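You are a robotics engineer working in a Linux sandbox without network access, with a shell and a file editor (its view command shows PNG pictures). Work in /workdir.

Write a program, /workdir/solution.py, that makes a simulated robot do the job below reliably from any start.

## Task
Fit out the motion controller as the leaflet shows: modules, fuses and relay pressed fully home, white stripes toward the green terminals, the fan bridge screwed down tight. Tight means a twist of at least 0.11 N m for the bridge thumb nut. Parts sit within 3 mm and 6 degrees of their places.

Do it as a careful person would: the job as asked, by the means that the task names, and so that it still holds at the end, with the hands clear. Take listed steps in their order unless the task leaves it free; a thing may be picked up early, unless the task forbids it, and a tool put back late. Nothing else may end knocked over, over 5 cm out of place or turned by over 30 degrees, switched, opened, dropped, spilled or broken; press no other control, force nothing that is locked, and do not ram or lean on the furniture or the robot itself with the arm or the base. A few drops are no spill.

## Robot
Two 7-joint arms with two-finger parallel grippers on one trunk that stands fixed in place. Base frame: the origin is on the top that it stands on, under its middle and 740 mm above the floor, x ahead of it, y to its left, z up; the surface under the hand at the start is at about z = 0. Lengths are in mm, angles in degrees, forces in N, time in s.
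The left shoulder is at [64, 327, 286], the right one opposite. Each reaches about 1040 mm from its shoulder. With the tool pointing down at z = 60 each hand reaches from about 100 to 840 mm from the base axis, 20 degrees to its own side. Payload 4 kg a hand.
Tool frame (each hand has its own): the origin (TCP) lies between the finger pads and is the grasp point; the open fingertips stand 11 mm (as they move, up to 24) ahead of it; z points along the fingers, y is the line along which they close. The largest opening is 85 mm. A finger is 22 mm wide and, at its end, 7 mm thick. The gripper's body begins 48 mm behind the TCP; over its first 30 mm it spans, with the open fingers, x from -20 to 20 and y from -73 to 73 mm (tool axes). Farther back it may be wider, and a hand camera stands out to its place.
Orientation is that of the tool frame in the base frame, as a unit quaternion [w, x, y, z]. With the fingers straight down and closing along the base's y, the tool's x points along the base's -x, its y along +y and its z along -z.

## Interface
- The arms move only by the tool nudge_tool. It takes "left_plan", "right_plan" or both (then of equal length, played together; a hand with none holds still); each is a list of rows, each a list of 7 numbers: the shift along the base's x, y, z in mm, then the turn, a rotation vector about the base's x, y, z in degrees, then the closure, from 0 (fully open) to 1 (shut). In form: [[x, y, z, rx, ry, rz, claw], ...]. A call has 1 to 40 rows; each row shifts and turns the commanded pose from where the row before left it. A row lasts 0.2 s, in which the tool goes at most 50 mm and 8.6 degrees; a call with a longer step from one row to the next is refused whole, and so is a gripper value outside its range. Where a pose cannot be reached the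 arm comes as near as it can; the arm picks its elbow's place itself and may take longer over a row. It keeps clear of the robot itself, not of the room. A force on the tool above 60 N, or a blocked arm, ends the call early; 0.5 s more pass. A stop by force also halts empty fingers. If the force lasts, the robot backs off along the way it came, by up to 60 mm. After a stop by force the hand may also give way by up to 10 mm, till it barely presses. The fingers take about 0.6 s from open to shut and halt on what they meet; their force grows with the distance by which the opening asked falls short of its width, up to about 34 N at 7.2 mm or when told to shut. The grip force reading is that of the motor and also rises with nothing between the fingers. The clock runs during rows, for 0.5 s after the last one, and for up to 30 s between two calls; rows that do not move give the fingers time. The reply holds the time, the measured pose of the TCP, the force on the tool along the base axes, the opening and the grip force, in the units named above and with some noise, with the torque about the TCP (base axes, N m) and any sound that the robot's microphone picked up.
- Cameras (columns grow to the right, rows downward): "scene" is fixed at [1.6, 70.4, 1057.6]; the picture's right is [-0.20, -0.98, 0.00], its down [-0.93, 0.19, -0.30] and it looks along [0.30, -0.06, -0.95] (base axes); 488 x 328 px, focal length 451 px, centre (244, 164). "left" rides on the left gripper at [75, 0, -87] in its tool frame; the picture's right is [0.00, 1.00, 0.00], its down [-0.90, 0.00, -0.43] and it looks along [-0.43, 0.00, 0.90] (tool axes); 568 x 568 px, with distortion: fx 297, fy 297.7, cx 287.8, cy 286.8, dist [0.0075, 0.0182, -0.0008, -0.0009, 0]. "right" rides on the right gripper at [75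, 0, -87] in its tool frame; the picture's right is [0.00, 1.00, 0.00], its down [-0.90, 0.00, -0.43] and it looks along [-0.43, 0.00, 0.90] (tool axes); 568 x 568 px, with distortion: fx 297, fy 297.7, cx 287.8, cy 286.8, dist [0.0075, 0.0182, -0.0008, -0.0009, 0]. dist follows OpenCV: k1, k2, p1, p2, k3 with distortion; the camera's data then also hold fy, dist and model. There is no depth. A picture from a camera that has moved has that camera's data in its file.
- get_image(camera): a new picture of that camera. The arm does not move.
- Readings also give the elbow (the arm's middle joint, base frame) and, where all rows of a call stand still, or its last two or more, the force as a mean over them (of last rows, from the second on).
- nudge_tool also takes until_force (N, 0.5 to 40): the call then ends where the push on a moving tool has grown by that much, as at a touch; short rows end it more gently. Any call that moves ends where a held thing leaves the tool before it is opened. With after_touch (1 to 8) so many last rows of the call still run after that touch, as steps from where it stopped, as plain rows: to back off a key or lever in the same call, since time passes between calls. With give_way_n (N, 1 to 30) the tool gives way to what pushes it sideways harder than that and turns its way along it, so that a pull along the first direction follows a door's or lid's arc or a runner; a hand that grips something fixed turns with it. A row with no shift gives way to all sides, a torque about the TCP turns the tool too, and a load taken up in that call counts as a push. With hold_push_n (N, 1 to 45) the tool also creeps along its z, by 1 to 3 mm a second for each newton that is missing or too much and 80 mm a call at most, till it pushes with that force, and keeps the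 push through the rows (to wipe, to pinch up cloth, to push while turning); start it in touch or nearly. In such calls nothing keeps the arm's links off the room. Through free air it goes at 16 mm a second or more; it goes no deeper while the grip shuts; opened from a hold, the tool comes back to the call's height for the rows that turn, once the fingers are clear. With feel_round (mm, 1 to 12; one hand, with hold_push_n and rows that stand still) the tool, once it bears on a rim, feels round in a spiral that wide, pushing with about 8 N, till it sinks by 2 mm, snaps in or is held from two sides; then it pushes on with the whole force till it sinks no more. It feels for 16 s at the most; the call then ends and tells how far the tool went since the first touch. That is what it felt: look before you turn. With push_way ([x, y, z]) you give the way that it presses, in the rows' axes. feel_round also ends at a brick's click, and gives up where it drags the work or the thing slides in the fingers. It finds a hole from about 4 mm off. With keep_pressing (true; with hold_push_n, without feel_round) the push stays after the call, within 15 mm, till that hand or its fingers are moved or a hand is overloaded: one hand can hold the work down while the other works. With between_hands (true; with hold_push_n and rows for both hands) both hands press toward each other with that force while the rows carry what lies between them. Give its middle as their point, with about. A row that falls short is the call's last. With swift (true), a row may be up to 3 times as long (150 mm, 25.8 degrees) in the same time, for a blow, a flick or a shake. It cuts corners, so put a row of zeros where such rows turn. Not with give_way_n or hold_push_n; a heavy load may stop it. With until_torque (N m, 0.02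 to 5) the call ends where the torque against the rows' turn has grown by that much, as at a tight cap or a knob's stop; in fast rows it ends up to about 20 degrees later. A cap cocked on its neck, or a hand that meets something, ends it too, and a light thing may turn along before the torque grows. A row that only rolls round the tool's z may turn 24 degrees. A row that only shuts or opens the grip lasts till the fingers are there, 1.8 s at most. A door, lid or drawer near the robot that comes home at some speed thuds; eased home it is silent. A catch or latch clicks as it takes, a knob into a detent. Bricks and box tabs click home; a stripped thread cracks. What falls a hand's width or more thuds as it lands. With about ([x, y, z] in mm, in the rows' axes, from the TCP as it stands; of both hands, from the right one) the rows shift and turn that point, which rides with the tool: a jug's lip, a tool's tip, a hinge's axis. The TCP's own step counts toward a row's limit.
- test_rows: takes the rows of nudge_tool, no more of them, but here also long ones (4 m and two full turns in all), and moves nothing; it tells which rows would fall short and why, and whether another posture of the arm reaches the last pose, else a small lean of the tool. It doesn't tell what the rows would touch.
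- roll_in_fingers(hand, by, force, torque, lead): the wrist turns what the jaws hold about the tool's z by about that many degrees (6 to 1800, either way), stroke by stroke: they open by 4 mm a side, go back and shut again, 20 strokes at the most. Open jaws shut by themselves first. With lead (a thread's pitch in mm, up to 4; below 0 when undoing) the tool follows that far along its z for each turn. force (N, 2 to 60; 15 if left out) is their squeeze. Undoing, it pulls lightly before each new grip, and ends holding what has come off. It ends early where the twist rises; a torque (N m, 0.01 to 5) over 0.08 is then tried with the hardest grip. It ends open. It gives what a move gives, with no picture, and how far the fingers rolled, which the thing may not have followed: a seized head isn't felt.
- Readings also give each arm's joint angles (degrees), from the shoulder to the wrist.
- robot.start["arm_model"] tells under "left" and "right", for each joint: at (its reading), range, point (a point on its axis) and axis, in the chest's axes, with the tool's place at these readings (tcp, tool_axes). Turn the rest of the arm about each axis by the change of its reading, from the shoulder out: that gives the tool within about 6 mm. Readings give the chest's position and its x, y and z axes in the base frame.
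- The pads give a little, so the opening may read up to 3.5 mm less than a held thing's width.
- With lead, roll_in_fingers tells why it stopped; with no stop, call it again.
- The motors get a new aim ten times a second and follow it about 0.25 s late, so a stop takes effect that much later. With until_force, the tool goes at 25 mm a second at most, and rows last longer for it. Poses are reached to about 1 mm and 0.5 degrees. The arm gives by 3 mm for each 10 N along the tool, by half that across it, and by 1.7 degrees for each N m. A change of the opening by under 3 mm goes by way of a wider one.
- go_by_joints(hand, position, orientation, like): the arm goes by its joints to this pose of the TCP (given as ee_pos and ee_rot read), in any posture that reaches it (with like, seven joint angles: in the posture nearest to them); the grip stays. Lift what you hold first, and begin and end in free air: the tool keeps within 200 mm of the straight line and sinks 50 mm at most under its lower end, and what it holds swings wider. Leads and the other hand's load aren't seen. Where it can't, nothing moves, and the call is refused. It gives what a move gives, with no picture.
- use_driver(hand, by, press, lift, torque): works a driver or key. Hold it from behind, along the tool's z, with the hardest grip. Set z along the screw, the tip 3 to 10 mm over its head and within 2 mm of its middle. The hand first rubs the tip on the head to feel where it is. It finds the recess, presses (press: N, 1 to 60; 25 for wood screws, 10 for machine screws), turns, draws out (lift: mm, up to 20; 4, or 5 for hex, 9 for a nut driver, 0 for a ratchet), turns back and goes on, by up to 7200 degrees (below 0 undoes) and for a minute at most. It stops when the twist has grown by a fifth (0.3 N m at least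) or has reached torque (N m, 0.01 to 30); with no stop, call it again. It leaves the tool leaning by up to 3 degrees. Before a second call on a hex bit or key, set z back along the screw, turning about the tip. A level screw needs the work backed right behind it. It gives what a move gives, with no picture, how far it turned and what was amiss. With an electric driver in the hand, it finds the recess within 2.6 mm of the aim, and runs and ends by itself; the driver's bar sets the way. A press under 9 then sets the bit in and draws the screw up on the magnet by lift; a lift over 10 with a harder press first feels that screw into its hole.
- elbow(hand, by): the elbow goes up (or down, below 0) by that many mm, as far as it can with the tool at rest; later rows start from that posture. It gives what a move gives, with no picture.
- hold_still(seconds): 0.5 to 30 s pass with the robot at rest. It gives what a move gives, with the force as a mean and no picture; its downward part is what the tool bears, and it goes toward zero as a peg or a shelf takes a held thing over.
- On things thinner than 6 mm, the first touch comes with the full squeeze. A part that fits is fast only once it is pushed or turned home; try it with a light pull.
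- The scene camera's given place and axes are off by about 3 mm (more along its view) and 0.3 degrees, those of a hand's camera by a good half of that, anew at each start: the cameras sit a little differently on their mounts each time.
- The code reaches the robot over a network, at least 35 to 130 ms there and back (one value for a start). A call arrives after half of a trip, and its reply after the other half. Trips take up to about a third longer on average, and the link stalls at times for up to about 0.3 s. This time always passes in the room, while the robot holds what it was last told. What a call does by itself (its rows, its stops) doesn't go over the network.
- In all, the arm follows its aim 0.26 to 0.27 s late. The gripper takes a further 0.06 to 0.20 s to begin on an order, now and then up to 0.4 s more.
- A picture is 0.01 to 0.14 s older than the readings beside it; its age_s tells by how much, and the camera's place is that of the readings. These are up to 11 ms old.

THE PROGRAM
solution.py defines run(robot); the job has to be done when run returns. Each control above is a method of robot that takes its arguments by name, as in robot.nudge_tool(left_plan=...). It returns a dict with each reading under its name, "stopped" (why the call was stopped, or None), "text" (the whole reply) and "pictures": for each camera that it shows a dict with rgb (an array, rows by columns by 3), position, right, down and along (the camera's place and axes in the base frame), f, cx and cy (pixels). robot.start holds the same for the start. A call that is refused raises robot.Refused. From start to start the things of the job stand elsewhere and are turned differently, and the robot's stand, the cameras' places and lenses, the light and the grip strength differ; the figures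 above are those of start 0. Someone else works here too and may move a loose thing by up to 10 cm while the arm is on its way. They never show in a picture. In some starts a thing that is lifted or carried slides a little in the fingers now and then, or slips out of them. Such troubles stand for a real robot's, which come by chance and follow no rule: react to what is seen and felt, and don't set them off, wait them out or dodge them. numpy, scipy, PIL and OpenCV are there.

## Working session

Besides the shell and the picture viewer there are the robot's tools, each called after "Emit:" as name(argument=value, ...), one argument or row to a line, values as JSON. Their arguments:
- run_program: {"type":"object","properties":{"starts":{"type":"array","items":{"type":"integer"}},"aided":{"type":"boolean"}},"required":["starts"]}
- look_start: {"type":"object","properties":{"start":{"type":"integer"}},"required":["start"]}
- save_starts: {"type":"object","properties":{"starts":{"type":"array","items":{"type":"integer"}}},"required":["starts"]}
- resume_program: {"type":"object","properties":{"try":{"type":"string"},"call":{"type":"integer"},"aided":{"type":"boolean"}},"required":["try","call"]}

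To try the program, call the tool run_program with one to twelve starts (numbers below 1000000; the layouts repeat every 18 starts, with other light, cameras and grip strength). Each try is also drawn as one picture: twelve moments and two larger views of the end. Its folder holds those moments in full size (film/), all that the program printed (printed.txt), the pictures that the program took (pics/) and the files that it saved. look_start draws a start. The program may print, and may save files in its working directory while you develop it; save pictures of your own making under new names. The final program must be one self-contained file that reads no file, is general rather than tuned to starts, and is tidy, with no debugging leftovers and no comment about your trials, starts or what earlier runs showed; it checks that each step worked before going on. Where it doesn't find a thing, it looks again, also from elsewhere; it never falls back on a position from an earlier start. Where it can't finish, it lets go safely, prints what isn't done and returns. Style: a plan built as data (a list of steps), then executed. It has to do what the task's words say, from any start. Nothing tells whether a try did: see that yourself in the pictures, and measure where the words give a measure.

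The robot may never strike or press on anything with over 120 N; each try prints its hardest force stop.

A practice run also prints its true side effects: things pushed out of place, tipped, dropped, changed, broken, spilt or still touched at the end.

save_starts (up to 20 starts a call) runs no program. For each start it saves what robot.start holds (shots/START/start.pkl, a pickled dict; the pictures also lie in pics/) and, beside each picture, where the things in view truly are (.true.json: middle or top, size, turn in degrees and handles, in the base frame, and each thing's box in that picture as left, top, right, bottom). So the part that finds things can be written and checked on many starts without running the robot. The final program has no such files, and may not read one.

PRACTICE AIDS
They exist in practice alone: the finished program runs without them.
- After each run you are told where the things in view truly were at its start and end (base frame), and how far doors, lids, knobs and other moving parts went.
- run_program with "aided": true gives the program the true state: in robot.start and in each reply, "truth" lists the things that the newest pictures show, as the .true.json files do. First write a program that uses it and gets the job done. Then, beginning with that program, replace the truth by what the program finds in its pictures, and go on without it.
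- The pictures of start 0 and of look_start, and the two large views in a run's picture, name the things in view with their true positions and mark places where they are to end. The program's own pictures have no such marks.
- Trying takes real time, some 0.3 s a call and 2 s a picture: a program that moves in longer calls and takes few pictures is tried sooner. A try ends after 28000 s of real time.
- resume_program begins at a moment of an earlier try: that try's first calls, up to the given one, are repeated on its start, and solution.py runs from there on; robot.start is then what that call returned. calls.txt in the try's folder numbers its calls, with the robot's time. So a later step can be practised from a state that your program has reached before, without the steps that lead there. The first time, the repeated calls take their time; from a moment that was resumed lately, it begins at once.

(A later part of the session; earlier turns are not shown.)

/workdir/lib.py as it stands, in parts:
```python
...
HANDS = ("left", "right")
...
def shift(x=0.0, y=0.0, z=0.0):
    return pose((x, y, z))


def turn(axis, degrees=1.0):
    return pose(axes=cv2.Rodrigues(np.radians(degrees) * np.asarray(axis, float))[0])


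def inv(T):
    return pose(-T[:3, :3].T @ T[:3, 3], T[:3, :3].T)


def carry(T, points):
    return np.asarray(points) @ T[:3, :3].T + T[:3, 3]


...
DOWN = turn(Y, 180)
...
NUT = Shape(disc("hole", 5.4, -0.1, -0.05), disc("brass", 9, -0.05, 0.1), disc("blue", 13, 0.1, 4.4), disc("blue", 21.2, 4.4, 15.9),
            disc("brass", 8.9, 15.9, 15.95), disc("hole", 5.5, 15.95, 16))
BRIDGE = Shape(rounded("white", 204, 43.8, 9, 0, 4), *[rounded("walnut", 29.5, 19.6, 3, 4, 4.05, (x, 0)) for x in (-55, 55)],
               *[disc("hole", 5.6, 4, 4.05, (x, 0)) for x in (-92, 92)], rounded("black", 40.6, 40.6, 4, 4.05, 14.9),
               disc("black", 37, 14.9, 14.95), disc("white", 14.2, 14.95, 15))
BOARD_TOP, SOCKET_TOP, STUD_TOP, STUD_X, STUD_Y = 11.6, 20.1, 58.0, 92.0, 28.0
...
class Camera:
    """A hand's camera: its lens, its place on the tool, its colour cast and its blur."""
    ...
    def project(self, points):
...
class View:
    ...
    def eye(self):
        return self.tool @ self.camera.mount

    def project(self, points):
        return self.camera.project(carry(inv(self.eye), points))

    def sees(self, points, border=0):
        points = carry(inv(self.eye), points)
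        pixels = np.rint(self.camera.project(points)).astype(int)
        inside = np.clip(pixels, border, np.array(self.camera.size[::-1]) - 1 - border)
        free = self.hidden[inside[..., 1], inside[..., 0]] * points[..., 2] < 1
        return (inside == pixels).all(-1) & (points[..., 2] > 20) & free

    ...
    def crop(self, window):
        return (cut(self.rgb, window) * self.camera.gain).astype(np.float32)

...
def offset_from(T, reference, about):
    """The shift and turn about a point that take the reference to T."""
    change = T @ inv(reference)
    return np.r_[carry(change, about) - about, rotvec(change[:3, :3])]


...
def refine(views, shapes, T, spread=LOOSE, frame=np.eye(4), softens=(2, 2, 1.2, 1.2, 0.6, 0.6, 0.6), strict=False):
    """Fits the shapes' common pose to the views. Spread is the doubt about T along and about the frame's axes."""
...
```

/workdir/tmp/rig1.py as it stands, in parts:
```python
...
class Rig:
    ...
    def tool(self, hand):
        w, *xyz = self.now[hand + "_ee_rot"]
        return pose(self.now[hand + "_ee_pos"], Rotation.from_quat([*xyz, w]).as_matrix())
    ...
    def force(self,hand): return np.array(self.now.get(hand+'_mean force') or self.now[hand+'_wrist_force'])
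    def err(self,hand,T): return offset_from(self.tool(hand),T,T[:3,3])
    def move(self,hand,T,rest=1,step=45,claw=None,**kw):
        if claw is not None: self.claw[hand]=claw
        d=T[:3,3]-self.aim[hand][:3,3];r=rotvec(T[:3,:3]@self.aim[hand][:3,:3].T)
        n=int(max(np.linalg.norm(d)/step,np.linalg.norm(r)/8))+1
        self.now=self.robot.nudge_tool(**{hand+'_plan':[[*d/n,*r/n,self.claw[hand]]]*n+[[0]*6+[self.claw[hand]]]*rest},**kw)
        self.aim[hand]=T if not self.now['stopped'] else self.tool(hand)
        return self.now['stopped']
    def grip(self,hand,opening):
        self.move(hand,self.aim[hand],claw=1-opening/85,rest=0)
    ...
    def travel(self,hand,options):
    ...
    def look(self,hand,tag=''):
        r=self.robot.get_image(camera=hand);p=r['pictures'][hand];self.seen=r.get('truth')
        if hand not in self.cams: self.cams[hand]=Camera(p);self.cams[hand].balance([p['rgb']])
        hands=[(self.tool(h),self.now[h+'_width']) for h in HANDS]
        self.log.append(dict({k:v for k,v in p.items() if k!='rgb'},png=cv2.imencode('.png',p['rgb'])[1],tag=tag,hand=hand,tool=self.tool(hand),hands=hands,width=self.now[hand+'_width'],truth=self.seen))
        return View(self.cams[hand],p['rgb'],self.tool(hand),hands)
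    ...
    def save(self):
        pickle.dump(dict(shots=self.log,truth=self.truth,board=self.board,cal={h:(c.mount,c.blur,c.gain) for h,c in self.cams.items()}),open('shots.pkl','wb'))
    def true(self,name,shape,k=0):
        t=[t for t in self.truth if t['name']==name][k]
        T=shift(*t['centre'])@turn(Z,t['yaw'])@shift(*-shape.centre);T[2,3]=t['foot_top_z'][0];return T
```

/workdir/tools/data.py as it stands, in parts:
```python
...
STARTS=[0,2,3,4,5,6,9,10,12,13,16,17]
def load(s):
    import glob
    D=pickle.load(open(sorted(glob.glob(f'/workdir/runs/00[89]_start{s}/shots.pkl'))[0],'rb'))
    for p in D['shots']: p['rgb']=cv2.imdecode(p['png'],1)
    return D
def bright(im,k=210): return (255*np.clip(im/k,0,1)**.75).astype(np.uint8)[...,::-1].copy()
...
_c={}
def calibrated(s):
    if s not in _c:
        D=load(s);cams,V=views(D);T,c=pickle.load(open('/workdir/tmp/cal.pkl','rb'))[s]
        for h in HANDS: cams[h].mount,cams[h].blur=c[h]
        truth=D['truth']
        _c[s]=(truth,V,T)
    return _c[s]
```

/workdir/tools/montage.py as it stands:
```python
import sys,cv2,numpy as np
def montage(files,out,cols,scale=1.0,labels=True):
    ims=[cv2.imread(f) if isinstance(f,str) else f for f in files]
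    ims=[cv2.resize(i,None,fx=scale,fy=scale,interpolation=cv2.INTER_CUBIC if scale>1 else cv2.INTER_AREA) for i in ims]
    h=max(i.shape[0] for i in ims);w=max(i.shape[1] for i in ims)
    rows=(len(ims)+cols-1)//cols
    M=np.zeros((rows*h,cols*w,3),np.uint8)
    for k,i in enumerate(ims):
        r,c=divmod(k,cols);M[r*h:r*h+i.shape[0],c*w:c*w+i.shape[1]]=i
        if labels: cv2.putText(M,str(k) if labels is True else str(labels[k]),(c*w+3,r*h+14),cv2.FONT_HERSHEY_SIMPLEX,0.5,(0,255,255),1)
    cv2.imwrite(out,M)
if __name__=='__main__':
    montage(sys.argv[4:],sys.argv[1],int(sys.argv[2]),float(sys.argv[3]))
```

Emit:
run_program(
  starts=[0,4],
  aided=true,
)

```text
start 0: the program ran to its end; ended at 336 s after 185 calls; force stops 0; side effects: none; picture: runs/011_start0/film.png
truly, at the start (base frame, mm): motion controller middle [303.0, 44.0, 29.0], turned -177.0 degrees; brass spacer middle [466.0, 53.0, 15.0], turned -88.0 degrees; brass spacer middle [418.0, -168.0, 23.0], turned -166.0 degrees; fan bridge middle [388.0, -303.0, 12.0], turned -148.0 degrees; red driver module middle [347.0, 171.0, 11.0], turned -174.0 degrees; purple driver module middle [445.0, 103.0, 11.0], turned -149.0 degrees; red driver module middle [459.0, 173.0, 11.0], turned -95.0 degrees; purple driver module middle [178.0, 371.0, 11.0], turned 111.0 degrees; purple driver module middle [466.0, 14.0, 11.0], turned 164.0 degrees; blue fuse middle [366.0, 246.0, 11.0], turned -56.0 degrees; yellow fuse middle [410.0, 435.0, 3.0], turned 139.0 degrees; relay middle [227.0, 429.0, 15.0], turned -58.0 degrees; processor module middle [467.0, 271.0, 10.0], turned 165.0 degrees; radio module middle [237.0, 145.0, 10.0], turned 73.0 degrees; bridge thumb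 nut middle [201.0, -78.0, 8.0], turned 173.0 degrees; bridge thumb nut middle [333.0, -81.0, 10.0], turned -20.0 degrees
truly, at the end (base frame, mm): motion controller middle [303.0, 44.0, 29.0], turned -177.0 degrees; brass spacer middle [397.0, 21.0, 27.0], turned -88.0 degrees; brass spacer middle [213.0, 11.0, 27.0], turned -155.0 degrees; fan bridge middle [388.0, -303.0, 12.0], turned -148.0 degrees; red driver module middle [369.0, 20.0, 25.0], turned -177.0 degrees; purple driver module middle [337.0, 18.0, 25.0], turned -176.0 degrees; red driver module middle [305.0, 16.0, 25.0], turned -177.0 degrees; purple driver module middle [178.0, 371.0, 11.0], turned 111.0 degrees; purple driver module middle [241.0, 12.0, 25.0], turned -177.0 degrees; blue fuse middle [366.0, 246.0, 11.0], turned -56.0 degrees; yellow fuse middle [410.0, 435.0, 3.0], turned 139.0 degrees; relay middle [227.0, 429.0, 15.0], turned -58.0 degrees; processor module middle [473.0, 183.0, 10.0], turned 164.0 degrees; radio module middle [235.0, 72.0, 24.0], turned -176.0 degrees; bridge thumb nut middle [201.0, -78.0, 8.0], turned 173.0 degrees; bridge thumb nut middle [333.0, -81.0, 10.0], turned -20.0 degrees
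went since the first touch: [-1.1, -2.4, -6.3]', 'heard: snap', 'stopped in row 5 (right hand): it sank and bears again, or is held from two sides; the commanded pose is now the measured one']
  press [ 0.51  0.37 -7.39] [ 2.03  5.06 23.13] []
  open [ 0.61  0.47 -7.29] [-0.58 -0.09  1.18] []
  truth [(array([ 66.4 , -31.25,  23.92]), 0)]
== processor module left
pick [0.38 0.62 0.4 ] [-0.52 -0.38 -0.4 ] [0.18 0.14 0.11]
grip 0.0 [-0.06 -0.1  -0.01]
in hand [ 1.61 -1.57 -0.41 -0.05 -0.16 -0.14]
place [-1.21 -0.18 -1.37] [-0.01  0.72  0.43] [ 0.79 -0.88  0.53] [ 0.12 -0.16  0.17]
off [1.8 0.  0. ] [0.95 0.85 2.53] [0. 0. 0.] []
  plain [1.54 0.52 0.13] [1.15 0.47 0.29] []
  plain [ 1.53  0.32 -3.07] [1.36 0.05 0.  ] []
  plain [ 1.44  0.62 -6.67] [1.68 0.47 0.29] []
  press [  1.12   1.09 -11.16] [ 3.73 -2.86 20.51] []
  open [  1.15   0.84 -11.07] [1.18 0.39 0.61] []
  truth []
== brass spacer left
pick [-0.13 -0.43  0.5 ] [-1.43  0.87 -0.2 ] [0.23 0.01 0.21]
grip 12.5 [0.01 0.02 0.06]
in hand [ 1.13 -0.02 -0.15 -0.15  0.21 -0.16]
place [ 0.48 -0.36 -0.53] [-0.52 -0.16  0.67] [ 0.38  0.84 -0.13] [-0.04  0.09 -0.21]
off [0.  1.2 0. ] [-0.36  0.42  1.87] [0. 0. 0.] []
  plain [-0.45  0.54 -1.13] [ 0.01 -0.29 -0.29] []
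  plain [ 0.42  0.08 -4.03] [ 0.11  0.23 -0.36] []
  plain [ 0.34  0.38 -7.63] [ 0.62 -0.   -0.28] []
  down [ -0.04   0.31 -46.12] [ 0.45 -0.92  0.7 ] ["stopped in row 10 (left hand): the force on the tool changed by as much as was asked; the commanded pose now lies on the row's line, as far along as the tool got"]
  open [ -0.04   0.41 -46.22] [ 0.34 -0.27 -0.02] []
  truth [(array([-92.82,  27.85,  26.92]), 0)]
== brass spacer left
pick [ 0.31  0.94 -1.4 ] [ 0.31 -0.46 -0.5 ] [-0.12  0.11  0.09]
grip 11.8 [-0.05  0.08 -0.11]
in hand [-0.43 -0.07 -0.44  0.21  0.1  -0.2 ]
place [ 0.95  0.38 -2.63] [0.15 0.38 0.47] [ 0.25 -0.22  1.07] [-0.02  0.1  -0.06]
off [ 0.  -1.8  0. ] [-0.16 -1.56  3.07] [0. 0. 0.] []
  plain [ 0.13 -1.77 -0.03] [ 0.39 -0.52  0.15] []
  plain [ 0.13 -1.77 -0.03] [ 1.01 -1.29  5.08] []
  plain [ 0.14 -1.59 -0.03] [ 1.48 -2.94 12.04] []
  feel [ -0.78   0.23 -49.04] [ 0.47 -0.61  4.99] ['the left tool went since the first touch: [1.5, -1.8, -48.7]', 'stopped in row 5 (left hand): it sank and bears again, or is held from two sides; the commanded pose is now the measured one']
  down [ -0.81   0.74 -47.93] [ 0.82  0.46 -0.5 ] []
  open [ -0.81   0.74 -47.93] [ 0.43 -0.52 -0.2 ] []
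  truth [(array([91.45, 28.56, 26.92]), 0)]

start 4: the program ran to its end; ended at 430 s after 201 calls; force stops 0; side effects: none; picture: runs/011_start4/film.png
truly, at the start (base frame, mm): motion controller middle [338.0, -250.0, 29.0], turned -90.0 degrees; brass spacer middle [455.0, -150.0, 15.0], turned 65.0 degrees; brass spacer middle [244.0, -355.0, 15.0], turned 19.0 degrees; fan bridge middle [420.0, -560.0, 19.0], turned -22.0 degrees; red driver module middle [454.0, -8.0, 11.0], turned -133.0 degrees; purple driver module middle [382.0, 117.0, 11.0], turned 137.0 degrees; red driver module middle [234.0, -4.0, 11.0], turned -180.0 degrees; purple driver module middle [478.0, -225.0, 11.0], turned 20.0 degrees; purple driver module middle [392.0, -27.0, 19.0], turned 151.0 degrees; blue fuse middle [424.0, -104.0, 11.0], turned -97.0 degrees; yellow fuse middle [266.0, 124.0, 3.0], turned 100.0 degrees; relay middle [207.0, 102.0, 15.0], turned 43.0 degrees; processor module middle [176.0, 46.0, 10.0], turned 68.0 degrees; radio module middle [213.0, -98.0, 10.0], turned 71.0 degrees; bridge thumb nut middle [312.0, -459.0, 16.0], turned 122.0 degrees; bridge thumb nut middle [438.0, -280.0, 8.0], turned 83.0 degrees
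truly, at the end (base frame, mm): motion controller middle [338.0, -250.0, 29.0], turned -90.0 degrees; brass spacer middle [366.0, -158.0, 27.0], turned 55.0 degrees; brass spacer middle [244.0, -355.0, 15.0], turned 19.0 degrees; fan bridge middle [420.0, -560.0, 19.0], turned -22.0 degrees; red driver module middle [366.0, -186.0, 25.0], turned -90.0 degrees; purple driver module middle [366.0, -218.0, 25.0], turned -89.0 degrees; red driver module middle [366.0, -250.0, 25.0], turned -90.0 degrees; purple driver module middle [366.0, -282.0, 25.0], turned -90.0 degrees; purple driver module middle [366.0, -314.0, 25.0], turned -90.0 degrees; blue fuse middle [424.0, -104.0, 11.0], turned -97.0 degrees; yellow fuse middle [266.0, 124.0, 3.0], turned 100.0 degrees; relay middle [306.0, -214.0, 29.0], turned -91.0 degrees; processor module middle [306.0, -264.0, 24.0], turned -90.0 degrees; radio module middle [306.0, -316.0, 24.0], turned -90.0 degrees; bridge thumb nut middle [312.0, -459.0, 16.0], turned 122.0 degrees; bridge thumb nut middle [438.0, -280.0, 8.0], turned 83.0 degrees
6.05, -31.81,  29.07]), 0)]
== radio module left
pick [-0.61 -0.09  0.6 ] [-0.31 -0.29  0.3 ] [ 0.09 -0.13 -0.22]
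grip 16.7 [-0.51 -0.09  1.  ]
in hand [-0.11 -0.31  1.68 -0.41 -0.11  0.33]
place [-1.54 -2.16  2.69] [ 0.96  0.64 -1.21] [-0.64  0.44 -0.31] [0.23 0.05 0.16]
off [ 0.  -1.8  0. ] [-0.59 -2.48  1.69] [0. 0. 0.] []
  plain [-0.14 -1.25  0.19] [ 0.05 -0.6   2.47] []
  plain [-0.04 -0.85 -0.01] [-0.83 -1.72  7.32] []
  plain [ 0.23 -0.55 -0.21] [-2.05 -1.22 11.97] []
  feel [ 0.06  1.23 -6.51] [ 0.81 -0.74  8.49] ['the left tool went since the first touch: [0.7, -0.1, -3.7]', 'heard: snap', 'stopped in row 5 (left hand): it sank and bears again, or is held from two sides; the commanded pose is now the measured one']
  press [ 0.16  1.23 -7.91] [-9.42 -4.17 20.39] []
  open [-0.04  1.13 -7.81] [-0.17 -0.47  0.23] []
  truth [(array([ 65.95, -31.75,  24.07]), 0)]
== processor module left
pick [-0.09  0.72  0.4 ] [-1.29 -0.18  0.1 ] [ 0.32 -0.18  0.13]
grip 17.4 [0.04 0.2  0.58]
in hand [-0.27  1.27  0.37 -0.61 -0.36  0.7 ]
place [2.35 0.19 0.1 ] [-0.65 -1.11  0.6 ] [-0.75  0.99  0.7 ] [-0.1  -0.04  0.02]
off [0.6 0.  0. ] [-0.32 -0.73  2.7 ] [0. 0. 0.] []
  plain [-0.52 -1.4   0.1 ] [ 0.29 -0.55  1.86] []
  plain [-0.35 -1.47  0.01] [-0.89 -0.48  6.46] []
  plain [ 0.35 -1.02 -0.69] [-3.1  -1.31 11.83] []
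  feel [ 0.27  1.19 -5.71] [-0.09 -0.96  8.39] ['the left tool went since the first touch: [2.1, 0.1, -5.2]', 'heard: snap', 'stopped in row 5 (left hand): it sank and bears again, or is held from two sides; the commanded pose is now the measured one']
  press [ 0.3   1.19 -6.81] [-9.04 -4.4  20.88] []
  open [ 0.1   1.09 -6.81] [-0.08 -0.62  0.5 ] []
  truth [(array([ 13.95, -31.78,  24.07]), 0)]
== brass spacer left
pick [-1.44 -1.82  0.6 ] [ 0.16 -0.02  0.2 ] [-0.16 -0.   -0.13]
grip 11.6 [ 0.24 -0.24 -0.12]
in hand [-0.33  0.01  0.16  0.05  0.52 -0.23]
place [-0.06  1.05  0.  ] [ 0.04  0.85 -0.3 ] [ 0.34 -1.45  0.  ] [-0.11 -0.03  0.1 ]
off [-0.6  0.   0. ] [0.93 0.37 2.  ] [0. 0. 0.] []
  plain [ 1.13  0.57 -0.5 ] [ 0.08 -0.62  0.25] []
  plain [ 0.73 -0.13 -3.7 ] [ 0.   -0.62 -0.27] []
  plain [ 1.03  0.47 -7.8 ] [-0.74 -0.82  0.18] []
  down [  1.03   0.77 -12.3 ] [ 0.  -0.4  2. ] ["stopped in row 3 (left hand): the force on the tool changed by as much as was asked; the commanded pose now lies on the row's line, as far along as the tool got"]
  open [ -0.27  -0.03 -12.  ] [-0.06 -0.19  0.72] []
  truth [(array([-92.09,  28.15,  27.07]), 0)]
```

```bash
cd /workdir; cat runs/011_start0/printed.txt | cut -c1-260 | head -70
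```

```text
== red driver module right
pick [-0.42  0.27  0.8 ] [ 0.48 -0.93 -0.1 ] [-0.01  0.16 -0.11]
grip 12.0 [-0.07  0.01 -0.25]
in hand [-0.73  0.57 -0.31 -0.05 -0.13  0.05]
place [0.32 0.67 1.04] [ 0.22 -0.33 -0.36] [-0.68 -0.03 -0.16] [ 0.03 -0.05 -0.02]
off [0.6 0.  0. ] [ 1.25 -0.02  1.84] [0. 0. 0.] []
  plain [ 0.63 -0.39 -0.16] [-1.61  0.09  2.63] []
  plain [ 0.42 -0.58 -1.36] [-1.4   1.51  6.55] []
  plain [ 0.53 -0.39 -3.56] [-0.52  2.24 11.42] []
  press [ 0.5  -0.99 -6.96] [ 2.1   5.33 22.47] ['heard: snap']
  open [ 0.71 -0.9  -6.66] [-0.16 -0.09  0.41] []
  truth [(array([-63.81,  27.38,  24.92]), 0)]
== purple driver module left
pick [0.62 0.94 0.9 ] [-0.48 -0.46  0.1 ] [0.31 0.09 0.02]
grip 11.6 [-0.03 -0.09  0.16]
in hand [ 0.1   0.33  0.44 -0.03  0.21  0.93]
place [-1.17  2.15  0.39] [ 0.13 -1.15 -0.31] [ 0.33 -0.15 -0.41] [ 0.13 -0.11  0.07]
off [0.  1.8 0. ] [-0.39  1.89  1.59] [0. 0. 0.] []
  plain [-1.17  2.33 -0.31] [ 0.71 -0.43  3.79] []
  plain [-1.51  2.6  -0.52] [ 1.45 -0.26  9.59] []
  plain [-1.53  3.35 -0.72] [ 1.33 -2.98 18.44] []
  feel [-0.08 -0.58 -6.51] [-0.33  0.43  8.34] ['the left tool went since the first touch: [-1.5, 4.1, -6.2]', 'heard: snap', 'stopped in row 5 (left hand): it sank and bears again, or is held from two sides; the commanded pose is now the measured one']
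  press [-0.27 -0.37 -7.01] [ 3.7  -4.26 22.4 ] []
  open [-0.12 -0.42 -6.71] [0.09 0.19 0.85] []
  truth [(array([-31.75,  27.77,  24.92]), 0)]
== red driver module left
pick [-0.94 -0.65  0.9 ] [ 0.66 -0.65 -0.  ] [-0.12 -0.11 -0.09]
grip 12.1 [ 0.03 -0.29  0.39]
in hand [-0.07  0.12  0.28  0.45 -0.18  0.11]
place [-1.65  0.05  0.24] [ 0.65 -0.55  0.14] [0.95 0.55 0.44] [-0.12 -0.09 -0.08]
off [ 0.  -0.6  0. ] [-1.03 -1.02  2.44] [0. 0. 0.] []
  plain [-1.03 -1.02  2.14] [ 0.69 -0.94  4.73] []
  plain [-0.14  0.73  0.74] [ 0.12 -1.78 11.04] []
  plain [-0.3   0.7  -4.16] [0.58 0.75 6.68] ['heard: snap']
  press [-0.39  0.9  -4.76] [ 2.74 -2.82 21.89] []
  open [-0.3   0.79 -4.66] [-0.02 -0.9  -0.8 ] []
  truth [(array([ 0.31, 28.15, 24.92]), 0)]
== purple driver module right
REF [-25.4   3.2   4.1 112.4  -0.1  64.2  -0.6] [ 82.  67.   0.  28.   0.  85. -61.] it found no way there; nothing moved
REF [-25.4   3.2   4.1 112.4  -0.1  64.2  -0.6] [ 80.  67. -11.  28.  10.  85. -64.] it found no way there; nothing moved
REF [-25.4   3.2   4.1 112.4  -0.1  64.2  -0.6] [ 84.  67.  11.  28. -10.  85. -58.] it found no way there; nothing moved
NOWAY right 3 [159.33 363.83 111.2 ]
== purple driver module left
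pick [-0.48  0.56 -0.1 ] [ 1.12 -0.44  0.2 ] [ 0.16 -0.02  0.22]
grip 11.7 [-0.14 -0.21 -0.18]
in hand [-0.07  0.31  0.34 -0.17 -0.    0.19]
place [-0.1  -0.14 -0.02] [-0.3  -0.44  0.18] [-0.5  -0.44 -0.02] [ 0.15 -0.    0.  ]
off [0.  0.6 0. ] [0.52 0.92 1.98] [0. 0. 0.] []
  plain [ 0.08  0.24 -0.22] [-0.11  0.73  1.52] []
  plain [ 0.08  0.24 -2.02] [-0.08 -0.31  6.34] []
  plain [-0.05  0.4  -4.92] [2.29 0.27 7.22] ['heard: snap']
  press [-0.16  0.4  -6.72] [ 4.2  -2.74 21.86] []
  open [-0.06  0.3  -6.52] [-0.76  0.26 -0.75] []
  truth [(array([63.43, 28.98, 24.92]), 0)]
== radio module right
pick [0.18 1.24 0.6 ] [-0.62 -0.26 -0.1 ] [-0.08  0.24  0.15]
grip 16.8 [-0.24 -0.03  0.04]
in hand [-0.9   0.31  0.1   0.09 -0.05  0.63]
place [ 0.31 -0.81 -1.28] [-0.09  0.99  1.12] [-0.39  0.29 -0.38] [ 0.09  0.12 -0.19]
off [ 0.  -1.8  0. ] [ 0.44 -2.18  1.62] [0. 0. 0.] []
  plain [ 0.19 -2.21 -0.18] [-0.3  -0.25  3.19] []
  plain [ 0.12 -2.66 -0.37] [0.73 1.07 9.43] []
  plain [ 0.05 -3.21 -0.67] [ 0.81  2.31 16.91] []
  feel [ 0.47  0.52 -7.09] [ 1.58 -0.48  9.71] ['the right tool went since the first touch: [-1.1, -2.4, -6.3]', 'heard: snap', 'stopped in row 5 (right hand): it sank and bears again, or is held from two sides; the commanded pose is now the measured one']
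  press [ 0.51  0.37 -7.39] [ 2.03  5.06 23.13] []
  open [ 0.61  0.47 -7.29] [-0.58 -0.09  1.18] []
  truth [(array([ 66.4 , -31.25,  23.92]), 0)]
== processor module left
pick [0.38 0.62 0.4 ] [-0.52 -0.38 -0.4 ] [0.18 0.14 0.11]
grip 0.0 [-0.06 -0.1  -0.01]
```

```bash
cd /workdir && grep -A11 '== relay' runs/011_start4/printed.txt | cut -c1-250
cat > tmp/e4.py <<'E'
def heard(g): return [l for l in g.now['text'].split('\n') if not l.startswith(('left_','right_','chest','time_s','left j','right j'))]
def run(robot):
    g=Rig(robot);D=pickle.load(open('/workdir/runs/011_start0/shots.pkl','rb'));g.truth=D['truth'];g.board=D['board']
    for h in HANDS:
        p=[p for p in D['shots'] if p['hand']==h][0];p['rgb']=cv2.imdecode(p['png'],1);c=g.cams[h]=Camera(p);c.mount,c.blur,c.gain=D['cal'][h]
    h='right';rng=np.random.default_rng(0)
    try:
        P=g.true('fan bridge',BRIDGE);P[2,3]=4
        Gs=[shift(z=5.5+22.4)@turn(Z,a)@DOWN for a in(90,-90)]
        poses=g.travel(h,[(0,[P@G@shift(-20,0,-85),P@G]) for G in Gs]);G=inv(P)@poses[1]
        T=g.aim[h]
        for k in range(10):
            T=shift(*rng.normal(0,1.5,3))@T;g.move(h,T,rest=1);print(T[:3,3],g.tool(h)[:3,3],g.err(h,T)[:3])
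        v=g.look(h);g.move(h,g.aim[h]@shift(-40,0,0));v2=g.look(h);P=refine([v,v2],[BRIDGE],P,softens=(5,5,4,3,3,2,2,1,1,.6))
        g.move(h,P@G@shift(0,0,-25),claw=1-54/85);g.move(h,P@G,until_force=4);g.grip(h,0);I=inv(g.tool(h))@P;print('grip',g.now[h+'_width'],g.force(h))
        g.move(h,shift(z=90)@g.aim[h]);v=g.look(h,'held bridge')
        Q=refine([v],[BRIDGE],g.tool(h)@I,(1,1,1,3,1,2));I=inv(g.tool(h))@Q;print('in hand',offset_from(inv(I),G,G[:3,3]))
        Ss=[g.board@shift(0,STUD_Y,STUD_TOP)@turn(Z,a) for a in(0,180)]
        poses=g.travel(h,[(0,[shift(z=40)@S@inv(I),S@inv(I)]) for S in Ss]);S=poses[1]@I
        g.move(h,shift(z=3)@S@inv(I),rest=2);f0=g.force(h);v=g.look(h,'over')
        Q=refine([v],[BRIDGE],g.tool(h)@I,(1,1,1,3,1,2));print('again',offset_from(Q,g.tool(h)@I,Q[:3,3]))
        def where(tag): print(tag,offset_from(inv(S)@g.tool(h)@I,np.eye(4),np.zeros(3)),S[:3,:3].T@(g.force(h)-f0),g.now[h+'_torque'],heard(g))
        where('hover')
        for dz in(4,4,4,4,4,4):
            g.move(h,shift(z=-dz)@g.aim[h],rest=2,step=2);where('  plain')
            if (g.force(h)-f0)[2]>8: break
        g.grip(h,54);g.move(h,shift(z=90)@g.aim[h]);g.look(h,'done bridge');print([(carry(inv(g.board),t['centre']),t['tilt']) for t in g.seen if t['name']=='fan bridge'])
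        P=g.true('bridge thumb nut',NUT,0)
        S=g.board@shift(STUD_X,STUD_Y,STUD_TOP)
        Gs=[shift(z=6+24)@turn(Z,a)@DOWN for a in range(0,360,30)]
        poses=g.travel(h,[(0,[P@G@shift(-20,0,-85),P@G]) for G in Gs]);G=inv(P)@poses[1]
        v=g.look(h);P=refine([v],[NUT],P,(3,3,.01,.01,.01,.01))
        g.move(h,P@G@shift(0,0,-20),claw=1-32/85);g.move(h,P@G,until_force=4);g.grip(h,0);I=inv(g.tool(h))@P;print('grip',g.now[h+'_width'],g.force(h))
        g.move(h,shift(z=90)@g.aim[h]);v=g.look(h,'held nut')
        Q=refine([v],[NUT],g.tool(h)@I,(1,1,.3,1,1,.01));I=inv(g.tool(h))@Q;print('in hand',I[:3,3])
        poses=g.travel(h,[(0,[shift(z=40)@S@turn(Z,a)@inv(I),S@turn(Z,a)@inv(I)]) for a in range(0,360,30)]);S=poses[1]@I
        g.move(h,shift(z=3)@S@inv(I),rest=2);f0=g.force(h);where('hover')
        for dz in(3,3,3,3,3,3):
            g.move(h,shift(z=-dz)@g.aim[h],rest=2,step=2);where('  plain')
            if (g.force(h)-f0)[2]>4: break
        for k in range(3):
            g.now=robot.roll_in_fingers(hand=h,by=720,lead=.8,force=15,torque=.16);where('roll');g.look(h,'roll');print([(carry(inv(g.board),t['centre']),t['yaw']) for t in g.seen if t['name']=='bridge thumb nut'],g.now[h+'_width'])
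    finally: g.save()
E
cat tmp/rig1.py tmp/e4.py > solution.py
```

```text
== relay right
pick [-1.57 -0.41 -0.6 ] [0.23 0.59 0.8 ] [-0.11  0.05 -0.11]
grip 24.1 [-0.14 -0.13  0.06]
in hand [ 0.06  1.51  0.85 -1.07  0.12 -1.06]
place [ 0.48  0.12 -1.88] [0.68 0.22 1.02] [-0.62 -0.18  0.32] [-0.35  0.08  0.06]
off [0. 0. 0.] [ 0.43 -0.68  2.32] [0. 0. 0.] []
  plain [-0.16 -1.4   0.52] [1.15 0.63 1.29] []
  plain [-0.26 -0.6  -0.78] [ 0.51 -0.11  6.1 ] []
  plain [ 0.14 -0.21 -4.79] [1.98 0.62 7.94] ['heard: snap']
  press [-0.01 -0.33 -6.39] [ 3.17 -1.42 22.97] []
  open [ 0.09 -0.33 -6.29] [-0.1  -0.01  0.59] []
  truth [(array([-36.05, -31.81,  29.07]), 0)]
```

Emit:
resume_program(
  try="011_start0",
  call=185,
  aided=true,
)

```text
refused: call: 1 to 182 in that try
```

Emit:
resume_program(
  try="011_start0",
  call=182,
  aided=true,
)

```text
start 0: the program ran to its end; ended at 564 s after 51 calls; force stops 0; side effects: none; picture: runs/012_start0/film.png
truly, at the start (base frame, mm): motion controller middle [303.0, 44.0, 29.0], turned -177.0 degrees; brass spacer middle [466.0, 53.0, 15.0], turned -88.0 degrees; brass spacer middle [418.0, -168.0, 23.0], turned -166.0 degrees; fan bridge middle [388.0, -303.0, 12.0], turned -148.0 degrees; red driver module middle [347.0, 171.0, 11.0], turned -174.0 degrees; purple driver module middle [445.0, 103.0, 11.0], turned -149.0 degrees; red driver module middle [459.0, 173.0, 11.0], turned -95.0 degrees; purple driver module middle [178.0, 371.0, 11.0], turned 111.0 degrees; purple driver module middle [466.0, 14.0, 11.0], turned 164.0 degrees; blue fuse middle [366.0, 246.0, 11.0], turned -56.0 degrees; yellow fuse middle [410.0, 435.0, 3.0], turned 139.0 degrees; relay middle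 [227.0, 429.0, 15.0], turned -58.0 degrees; processor module middle [467.0, 271.0, 10.0], turned 165.0 degrees; radio module middle [237.0, 145.0, 10.0], turned 73.0 degrees; bridge thumb nut middle [201.0, -78.0, 8.0], turned 173.0 degrees; bridge thumb nut middle [333.0, -81.0, 10.0], turned -20.0 degrees
truly, at the end (base frame, mm): motion controller middle [302.0, 44.0, 29.0], turned -177.0 degrees; brass spacer middle [396.0, 21.0, 27.0], turned -88.0 degrees; fan bridge middle [304.0, 16.0, 52.0], turned 3.0 degrees; red driver module middle [368.0, 20.0, 25.0], turned -177.0 degrees; purple driver module middle [336.0, 18.0, 25.0], turned -177.0 degrees; red driver module middle [304.0, 17.0, 25.0], turned -177.0 degrees; purple driver module middle [178.0, 371.0, 11.0], turned 111.0 degrees; purple driver module middle [240.0, 13.0, 25.0], turned -177.0 degrees; blue fuse middle [366.0, 246.0, 11.0], turned -56.0 degrees; yellow fuse middle [410.0, 435.0, 3.0], turned 139.0 degrees; relay middle [227.0, 429.0, 15.0], turned -58.0 degrees; processor module middle [473.0, 183.0, 10.0], turned 164.0 degrees; radio module middle [235.0, 73.0, 24.0], turned -177.0 degrees; bridge thumb nut middle [212.0, 11.0, 54.0], turned -95.0 degrees; bridge thumb nut middle [333.0, -81.0, 10.0], turned -20.0 degrees; fan parts board middle [348.0, -175.0, 10.0], turned -90.0 degrees
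-0.01]
[ 374.32 -286.88  115.54] [ 374.7 -287.3  114.8] [ 0.38 -0.42 -0.74]
[ 373.22 -287.7   115.07] [ 373.7 -288.2  115.1] [ 0.48 -0.5   0.03]
[ 373.84 -286.14  114.87] [ 374.  -286.6  115.1] [ 0.16 -0.46  0.23]
[ 375.89 -287.13  115.4 ] [ 375.9 -287.1  115. ] [ 0.01  0.03 -0.4 ]
[ 377.24 -286.99  114.29] [ 376.9 -287.4  114.7] [-0.34 -0.41  0.41]
[ 375.86 -287.68  114.62] [ 375.7 -287.1  114.6] [-0.16  0.58 -0.02]
grip 40.0 [-0.07 -0.02  0.4 ]
in hand [ 0.26  1.09  0.07 -1.02 -0.35  0.29]
again [-0.21  0.06 -0.11  1.96  0.12 -0.04]
hover [-0.62  0.08  3.05  0.04  0.05  0.22] [0. 0. 0.] [-0.01, 0.0, 0.01] []
  plain [-0.41  0.27 -0.65  0.04  0.05  0.22] [ 0.1  -0.07  0.83] [0.02, -0.02, -0.01] []
  plain [-0.74 -0.22 -5.45  0.04  0.05  0.06] [-0.15  0.86  1.07] [0.03, -0.01, -0.11] []
  plain [-0.62  0.18 -9.15  0.04  0.05  0.14] [-0.3   0.25  1.44] [0.03, 0.01, -0.05] []
  plain [ -0.16   0.3  -12.15   0.13   0.13  -0.1 ] [-0.91  1.31  1.02] [0.04, 0.09, -0.16] []
  plain [ -0.02   0.55 -12.65   0.04  -0.11   0.15] [-1.98 -0.7   7.82] [-0.03, 0.04, -0.09] []
  plain [  0.     0.63 -12.65   0.21   0.04   0.06] [-3.06 -1.97 16.34] [-0.04, -0.13, -0.04] []
[(array([-0.69, 28.21, 53.92]), 0)]
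grip 22.2 [-0.13 -0.04  0.01]
in hand [ 1.03 -0.33 29.83]
hover [ 0.36 -0.76  3.48 -0.15  0.35  0.04] [0. 0. 0.] [0.02, 0.03, -0.01] []
  plain [ 0.26 -0.66  0.08 -0.15  0.35  0.04] [-0.23  0.44  0.99] [-0.01, 0.01, -0.03] []
  plain [ 0.41 -0.41 -3.62 -0.06  0.29 -0.01] [0.38 1.09 2.68] [-0.03, 0.03, 0.0] []
  plain [ 0.47 -0.47 -5.52 -0.15  0.35  0.04] [0.07 0.76 1.13] [0.0, 0.03, 0.01] []
  plain [ 0.89 -0.19 -7.82 -0.15  0.35  0.04] [2.74 1.6  3.23] [0.04, 0.0, -0.03] []
  plain [ 0.89 -0.19 -7.82 -0.15  0.35  0.04] [ 3.63  2.39 10.55] [-0.06, 0.07, -0.04] []
roll [  0.02   0.64  -9.7   -2.38  -3.56 179.94] [-0.11  0.24  1.12] [0.01, 0.02, 0.03] ['fingers rolled: 720.0', 'strokes: 5']
[(array([92.4 , 27.51, 56.92]), -175.0), (array([-23.77, 126.49,   9.92]), -20.0)] 32.7
roll [  -0.03    1.1   -10.68    3.42    4.59 -179.5 ] [0.23 0.62 1.13] [-0.02, 0.0, 0.03] ['fingers rolled: 720.0', 'strokes: 5']
[(array([92.45, 28.51, 55.92]), -173.0), (array([-23.77, 126.49,   9.92]), -20.0)] 32.7
roll [  -0.05   -0.11  -11.93    2.17    1.52 -109.14] [-0.03  0.08  1.25] [0.02, 0.02, 0.0] ['fingers rolled: 632.0', 'strokes: 6', 'stopped: the twist at the wrist rose to the torque asked for']
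[(array([92.45, 28.51, 53.92]), -95.0), (array([-23.77, 126.49,   9.92]), -20.0)] 33.9
```

```bash
cd /workdir
cat > tmp/t7.py <<'E'
import sys,time,glob,json;sys.path.insert(0,'tools')
from data import *
ims=[]
for s in STARTS:
    D=load(s);seen={}
    for p in D['shots']:
        for t in p['truth'] or []:
            if 'board' in t['name'] or 'leaflet' in t['name'] or t['name'] not in [u['name'] for u in D['truth']]: seen[t['name']]=t
    print(s,[(n[:8],[int(v) for v in t['centre']],int(t['yaw']),[int(v) for v in t['size']] if s==0 else '') for n,t in seen.items()])
E
OMP_NUM_THREADS=1 python3 tmp/t7.py
```

```text
0 []
2 []
3 []
4 [('fan part', [332, -476, 10], -90, ''), ('module b', [338, -10, 8], -90, ''), ('controll', [614, -266, 133], -90, '')]
5 [('fan part', [286, -245, 10], -73, ''), ('module b', [288, 240, 8], -90, ''), ('controll', [587, 7, 133], -93, '')]
6 [('module b', [338, 90, 8], -90, ''), ('green pl', [153, 466, 7], -90, ''), ('fan part', [348, -375, 10], -90, ''), ('controll', [632, -126, 133], -91, '')]
9 [('fan part', [348, -375, 10], -90, ''), ('green pl', [153, 466, 7], -90, ''), ('module b', [338, 90, 8], -90, ''), ('brass sp', [227, -228, 15], -146, ''), ('controll', [633, -119, 133], -90, '')]
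10 []
12 [('fan part', [356, -350, 10], -91, ''), ('module b', [338, 140, 8], -90, ''), ('controll', [597, -127, 133], -91, '')]
13 [('fan part', [319, -219, 10], -83, ''), ('controll', [614, 65, 133], -90, ''), ('module b', [338, 290, 8], -90, ''), ('green pl', [153, 666, 7], -90, '')]
16 []
17 []
```

```bash
cd /workdir && cat > tmp/t8.py <<'E'
import sys,time,glob,json;sys.path.insert(0,'tools')
from data import *
ims=[]
xs,ys=np.meshgrid(np.arange(720,20,-2.),np.arange(750,-750,-2.),indexing='ij')
P=np.dstack([xs,ys,np.full(xs.shape,10.)]).astype(np.float32)
for s in STARTS[:int(sys.argv[2])][int(sys.argv[1]):]:
    truth,V,T=calibrated(s);acc=np.zeros(P.shape);W=np.zeros(xs.shape)
    for v in V:
        if v.tag!='survey': continue
        px=v.project(P).astype(np.float32);ok=v.sees(P,2);im=cv2.remap(v.crop((0,0,568,568)),px[...,0],px[...,1],1)
        w=ok*(200/np.linalg.norm(P-v.eye[:3,3],axis=2))**30;acc+=im*w[...,None];W+=w
    ims.append(bright(acc/(W[...,None]+1e-60)*255,230));_=__import__('data')._c.clear()
montage(ims,'tmp/m.png',2,1,STARTS[int(sys.argv[1]):])
E
OMP_NUM_THREADS=1 python3 tmp/t8.py 0 8
```

```text
(no output)
```

View /workdir/tmp/m.png

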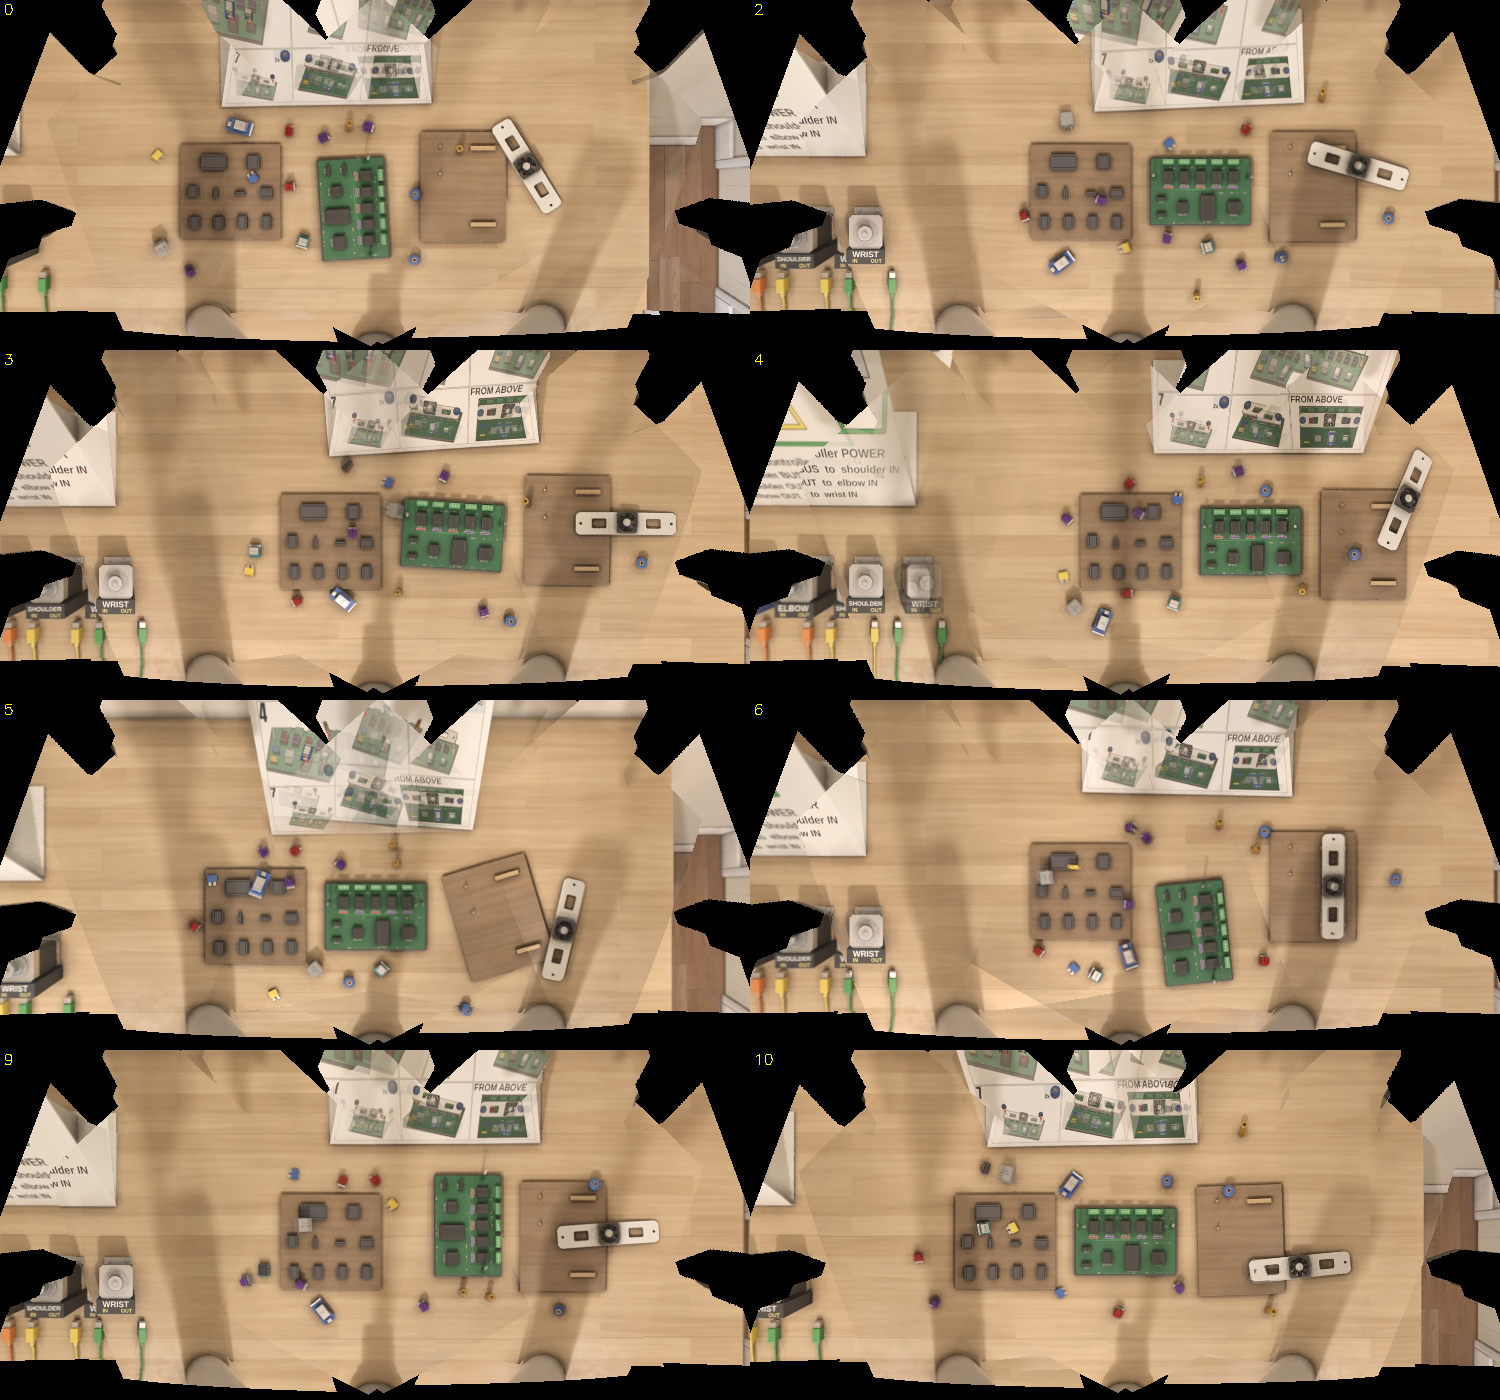

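```bash
cd /workdir && cat > tmp/t9.py <<'E'
import sys,time,glob,json;sys.path.insert(0,'tools')
from data import *
truth,V,T=calibrated(0);ims=[]
for c,z in(((338,290),16.5),((348,-175),8),((348,-175),20)):
    F=shift(*c)@turn(Z,-90)
    ys,xs=np.meshgrid(np.arange(130,-130,-.5),np.arange(-130,130,.5),indexing='ij')
    P=carry(F,np.dstack([xs,ys,np.full(xs.shape,z)])).astype(np.float32)
    acc=np.zeros(P.shape);W=np.zeros(xs.shape)
    for v in V:
        px=v.project(P).astype(np.float32);ok=v.sees(P,2);im=cv2.remap(v.crop((0,0,568,568)),px[...,0],px[...,1],1)
        w=ok*(200/np.linalg.norm(P-v.eye[:3,3],axis=2))**3;acc+=im*w[...,None];W+=w
    im=bright(acc/(W[...,None]+1e-60)*255,180)
    for k in range(-120,121,20):
        cv2.line(im,(260+2*k,0),(260+2*k,6),(0,0,255));cv2.putText(im,str(k),(250+2*k,18),0,.3,(0,0,255));cv2.line(im,(0,260-2*k),(6,260-2*k),(0,0,255));cv2.putText(im,str(k),(8,263-2*k),0,.3,(0,0,255))
    ims.append(im)
montage(ims,'tmp/m.png',3,1,False)
E
OMP_NUM_THREADS=1 python3 tmp/t9.py
```

```text
(no output)
```

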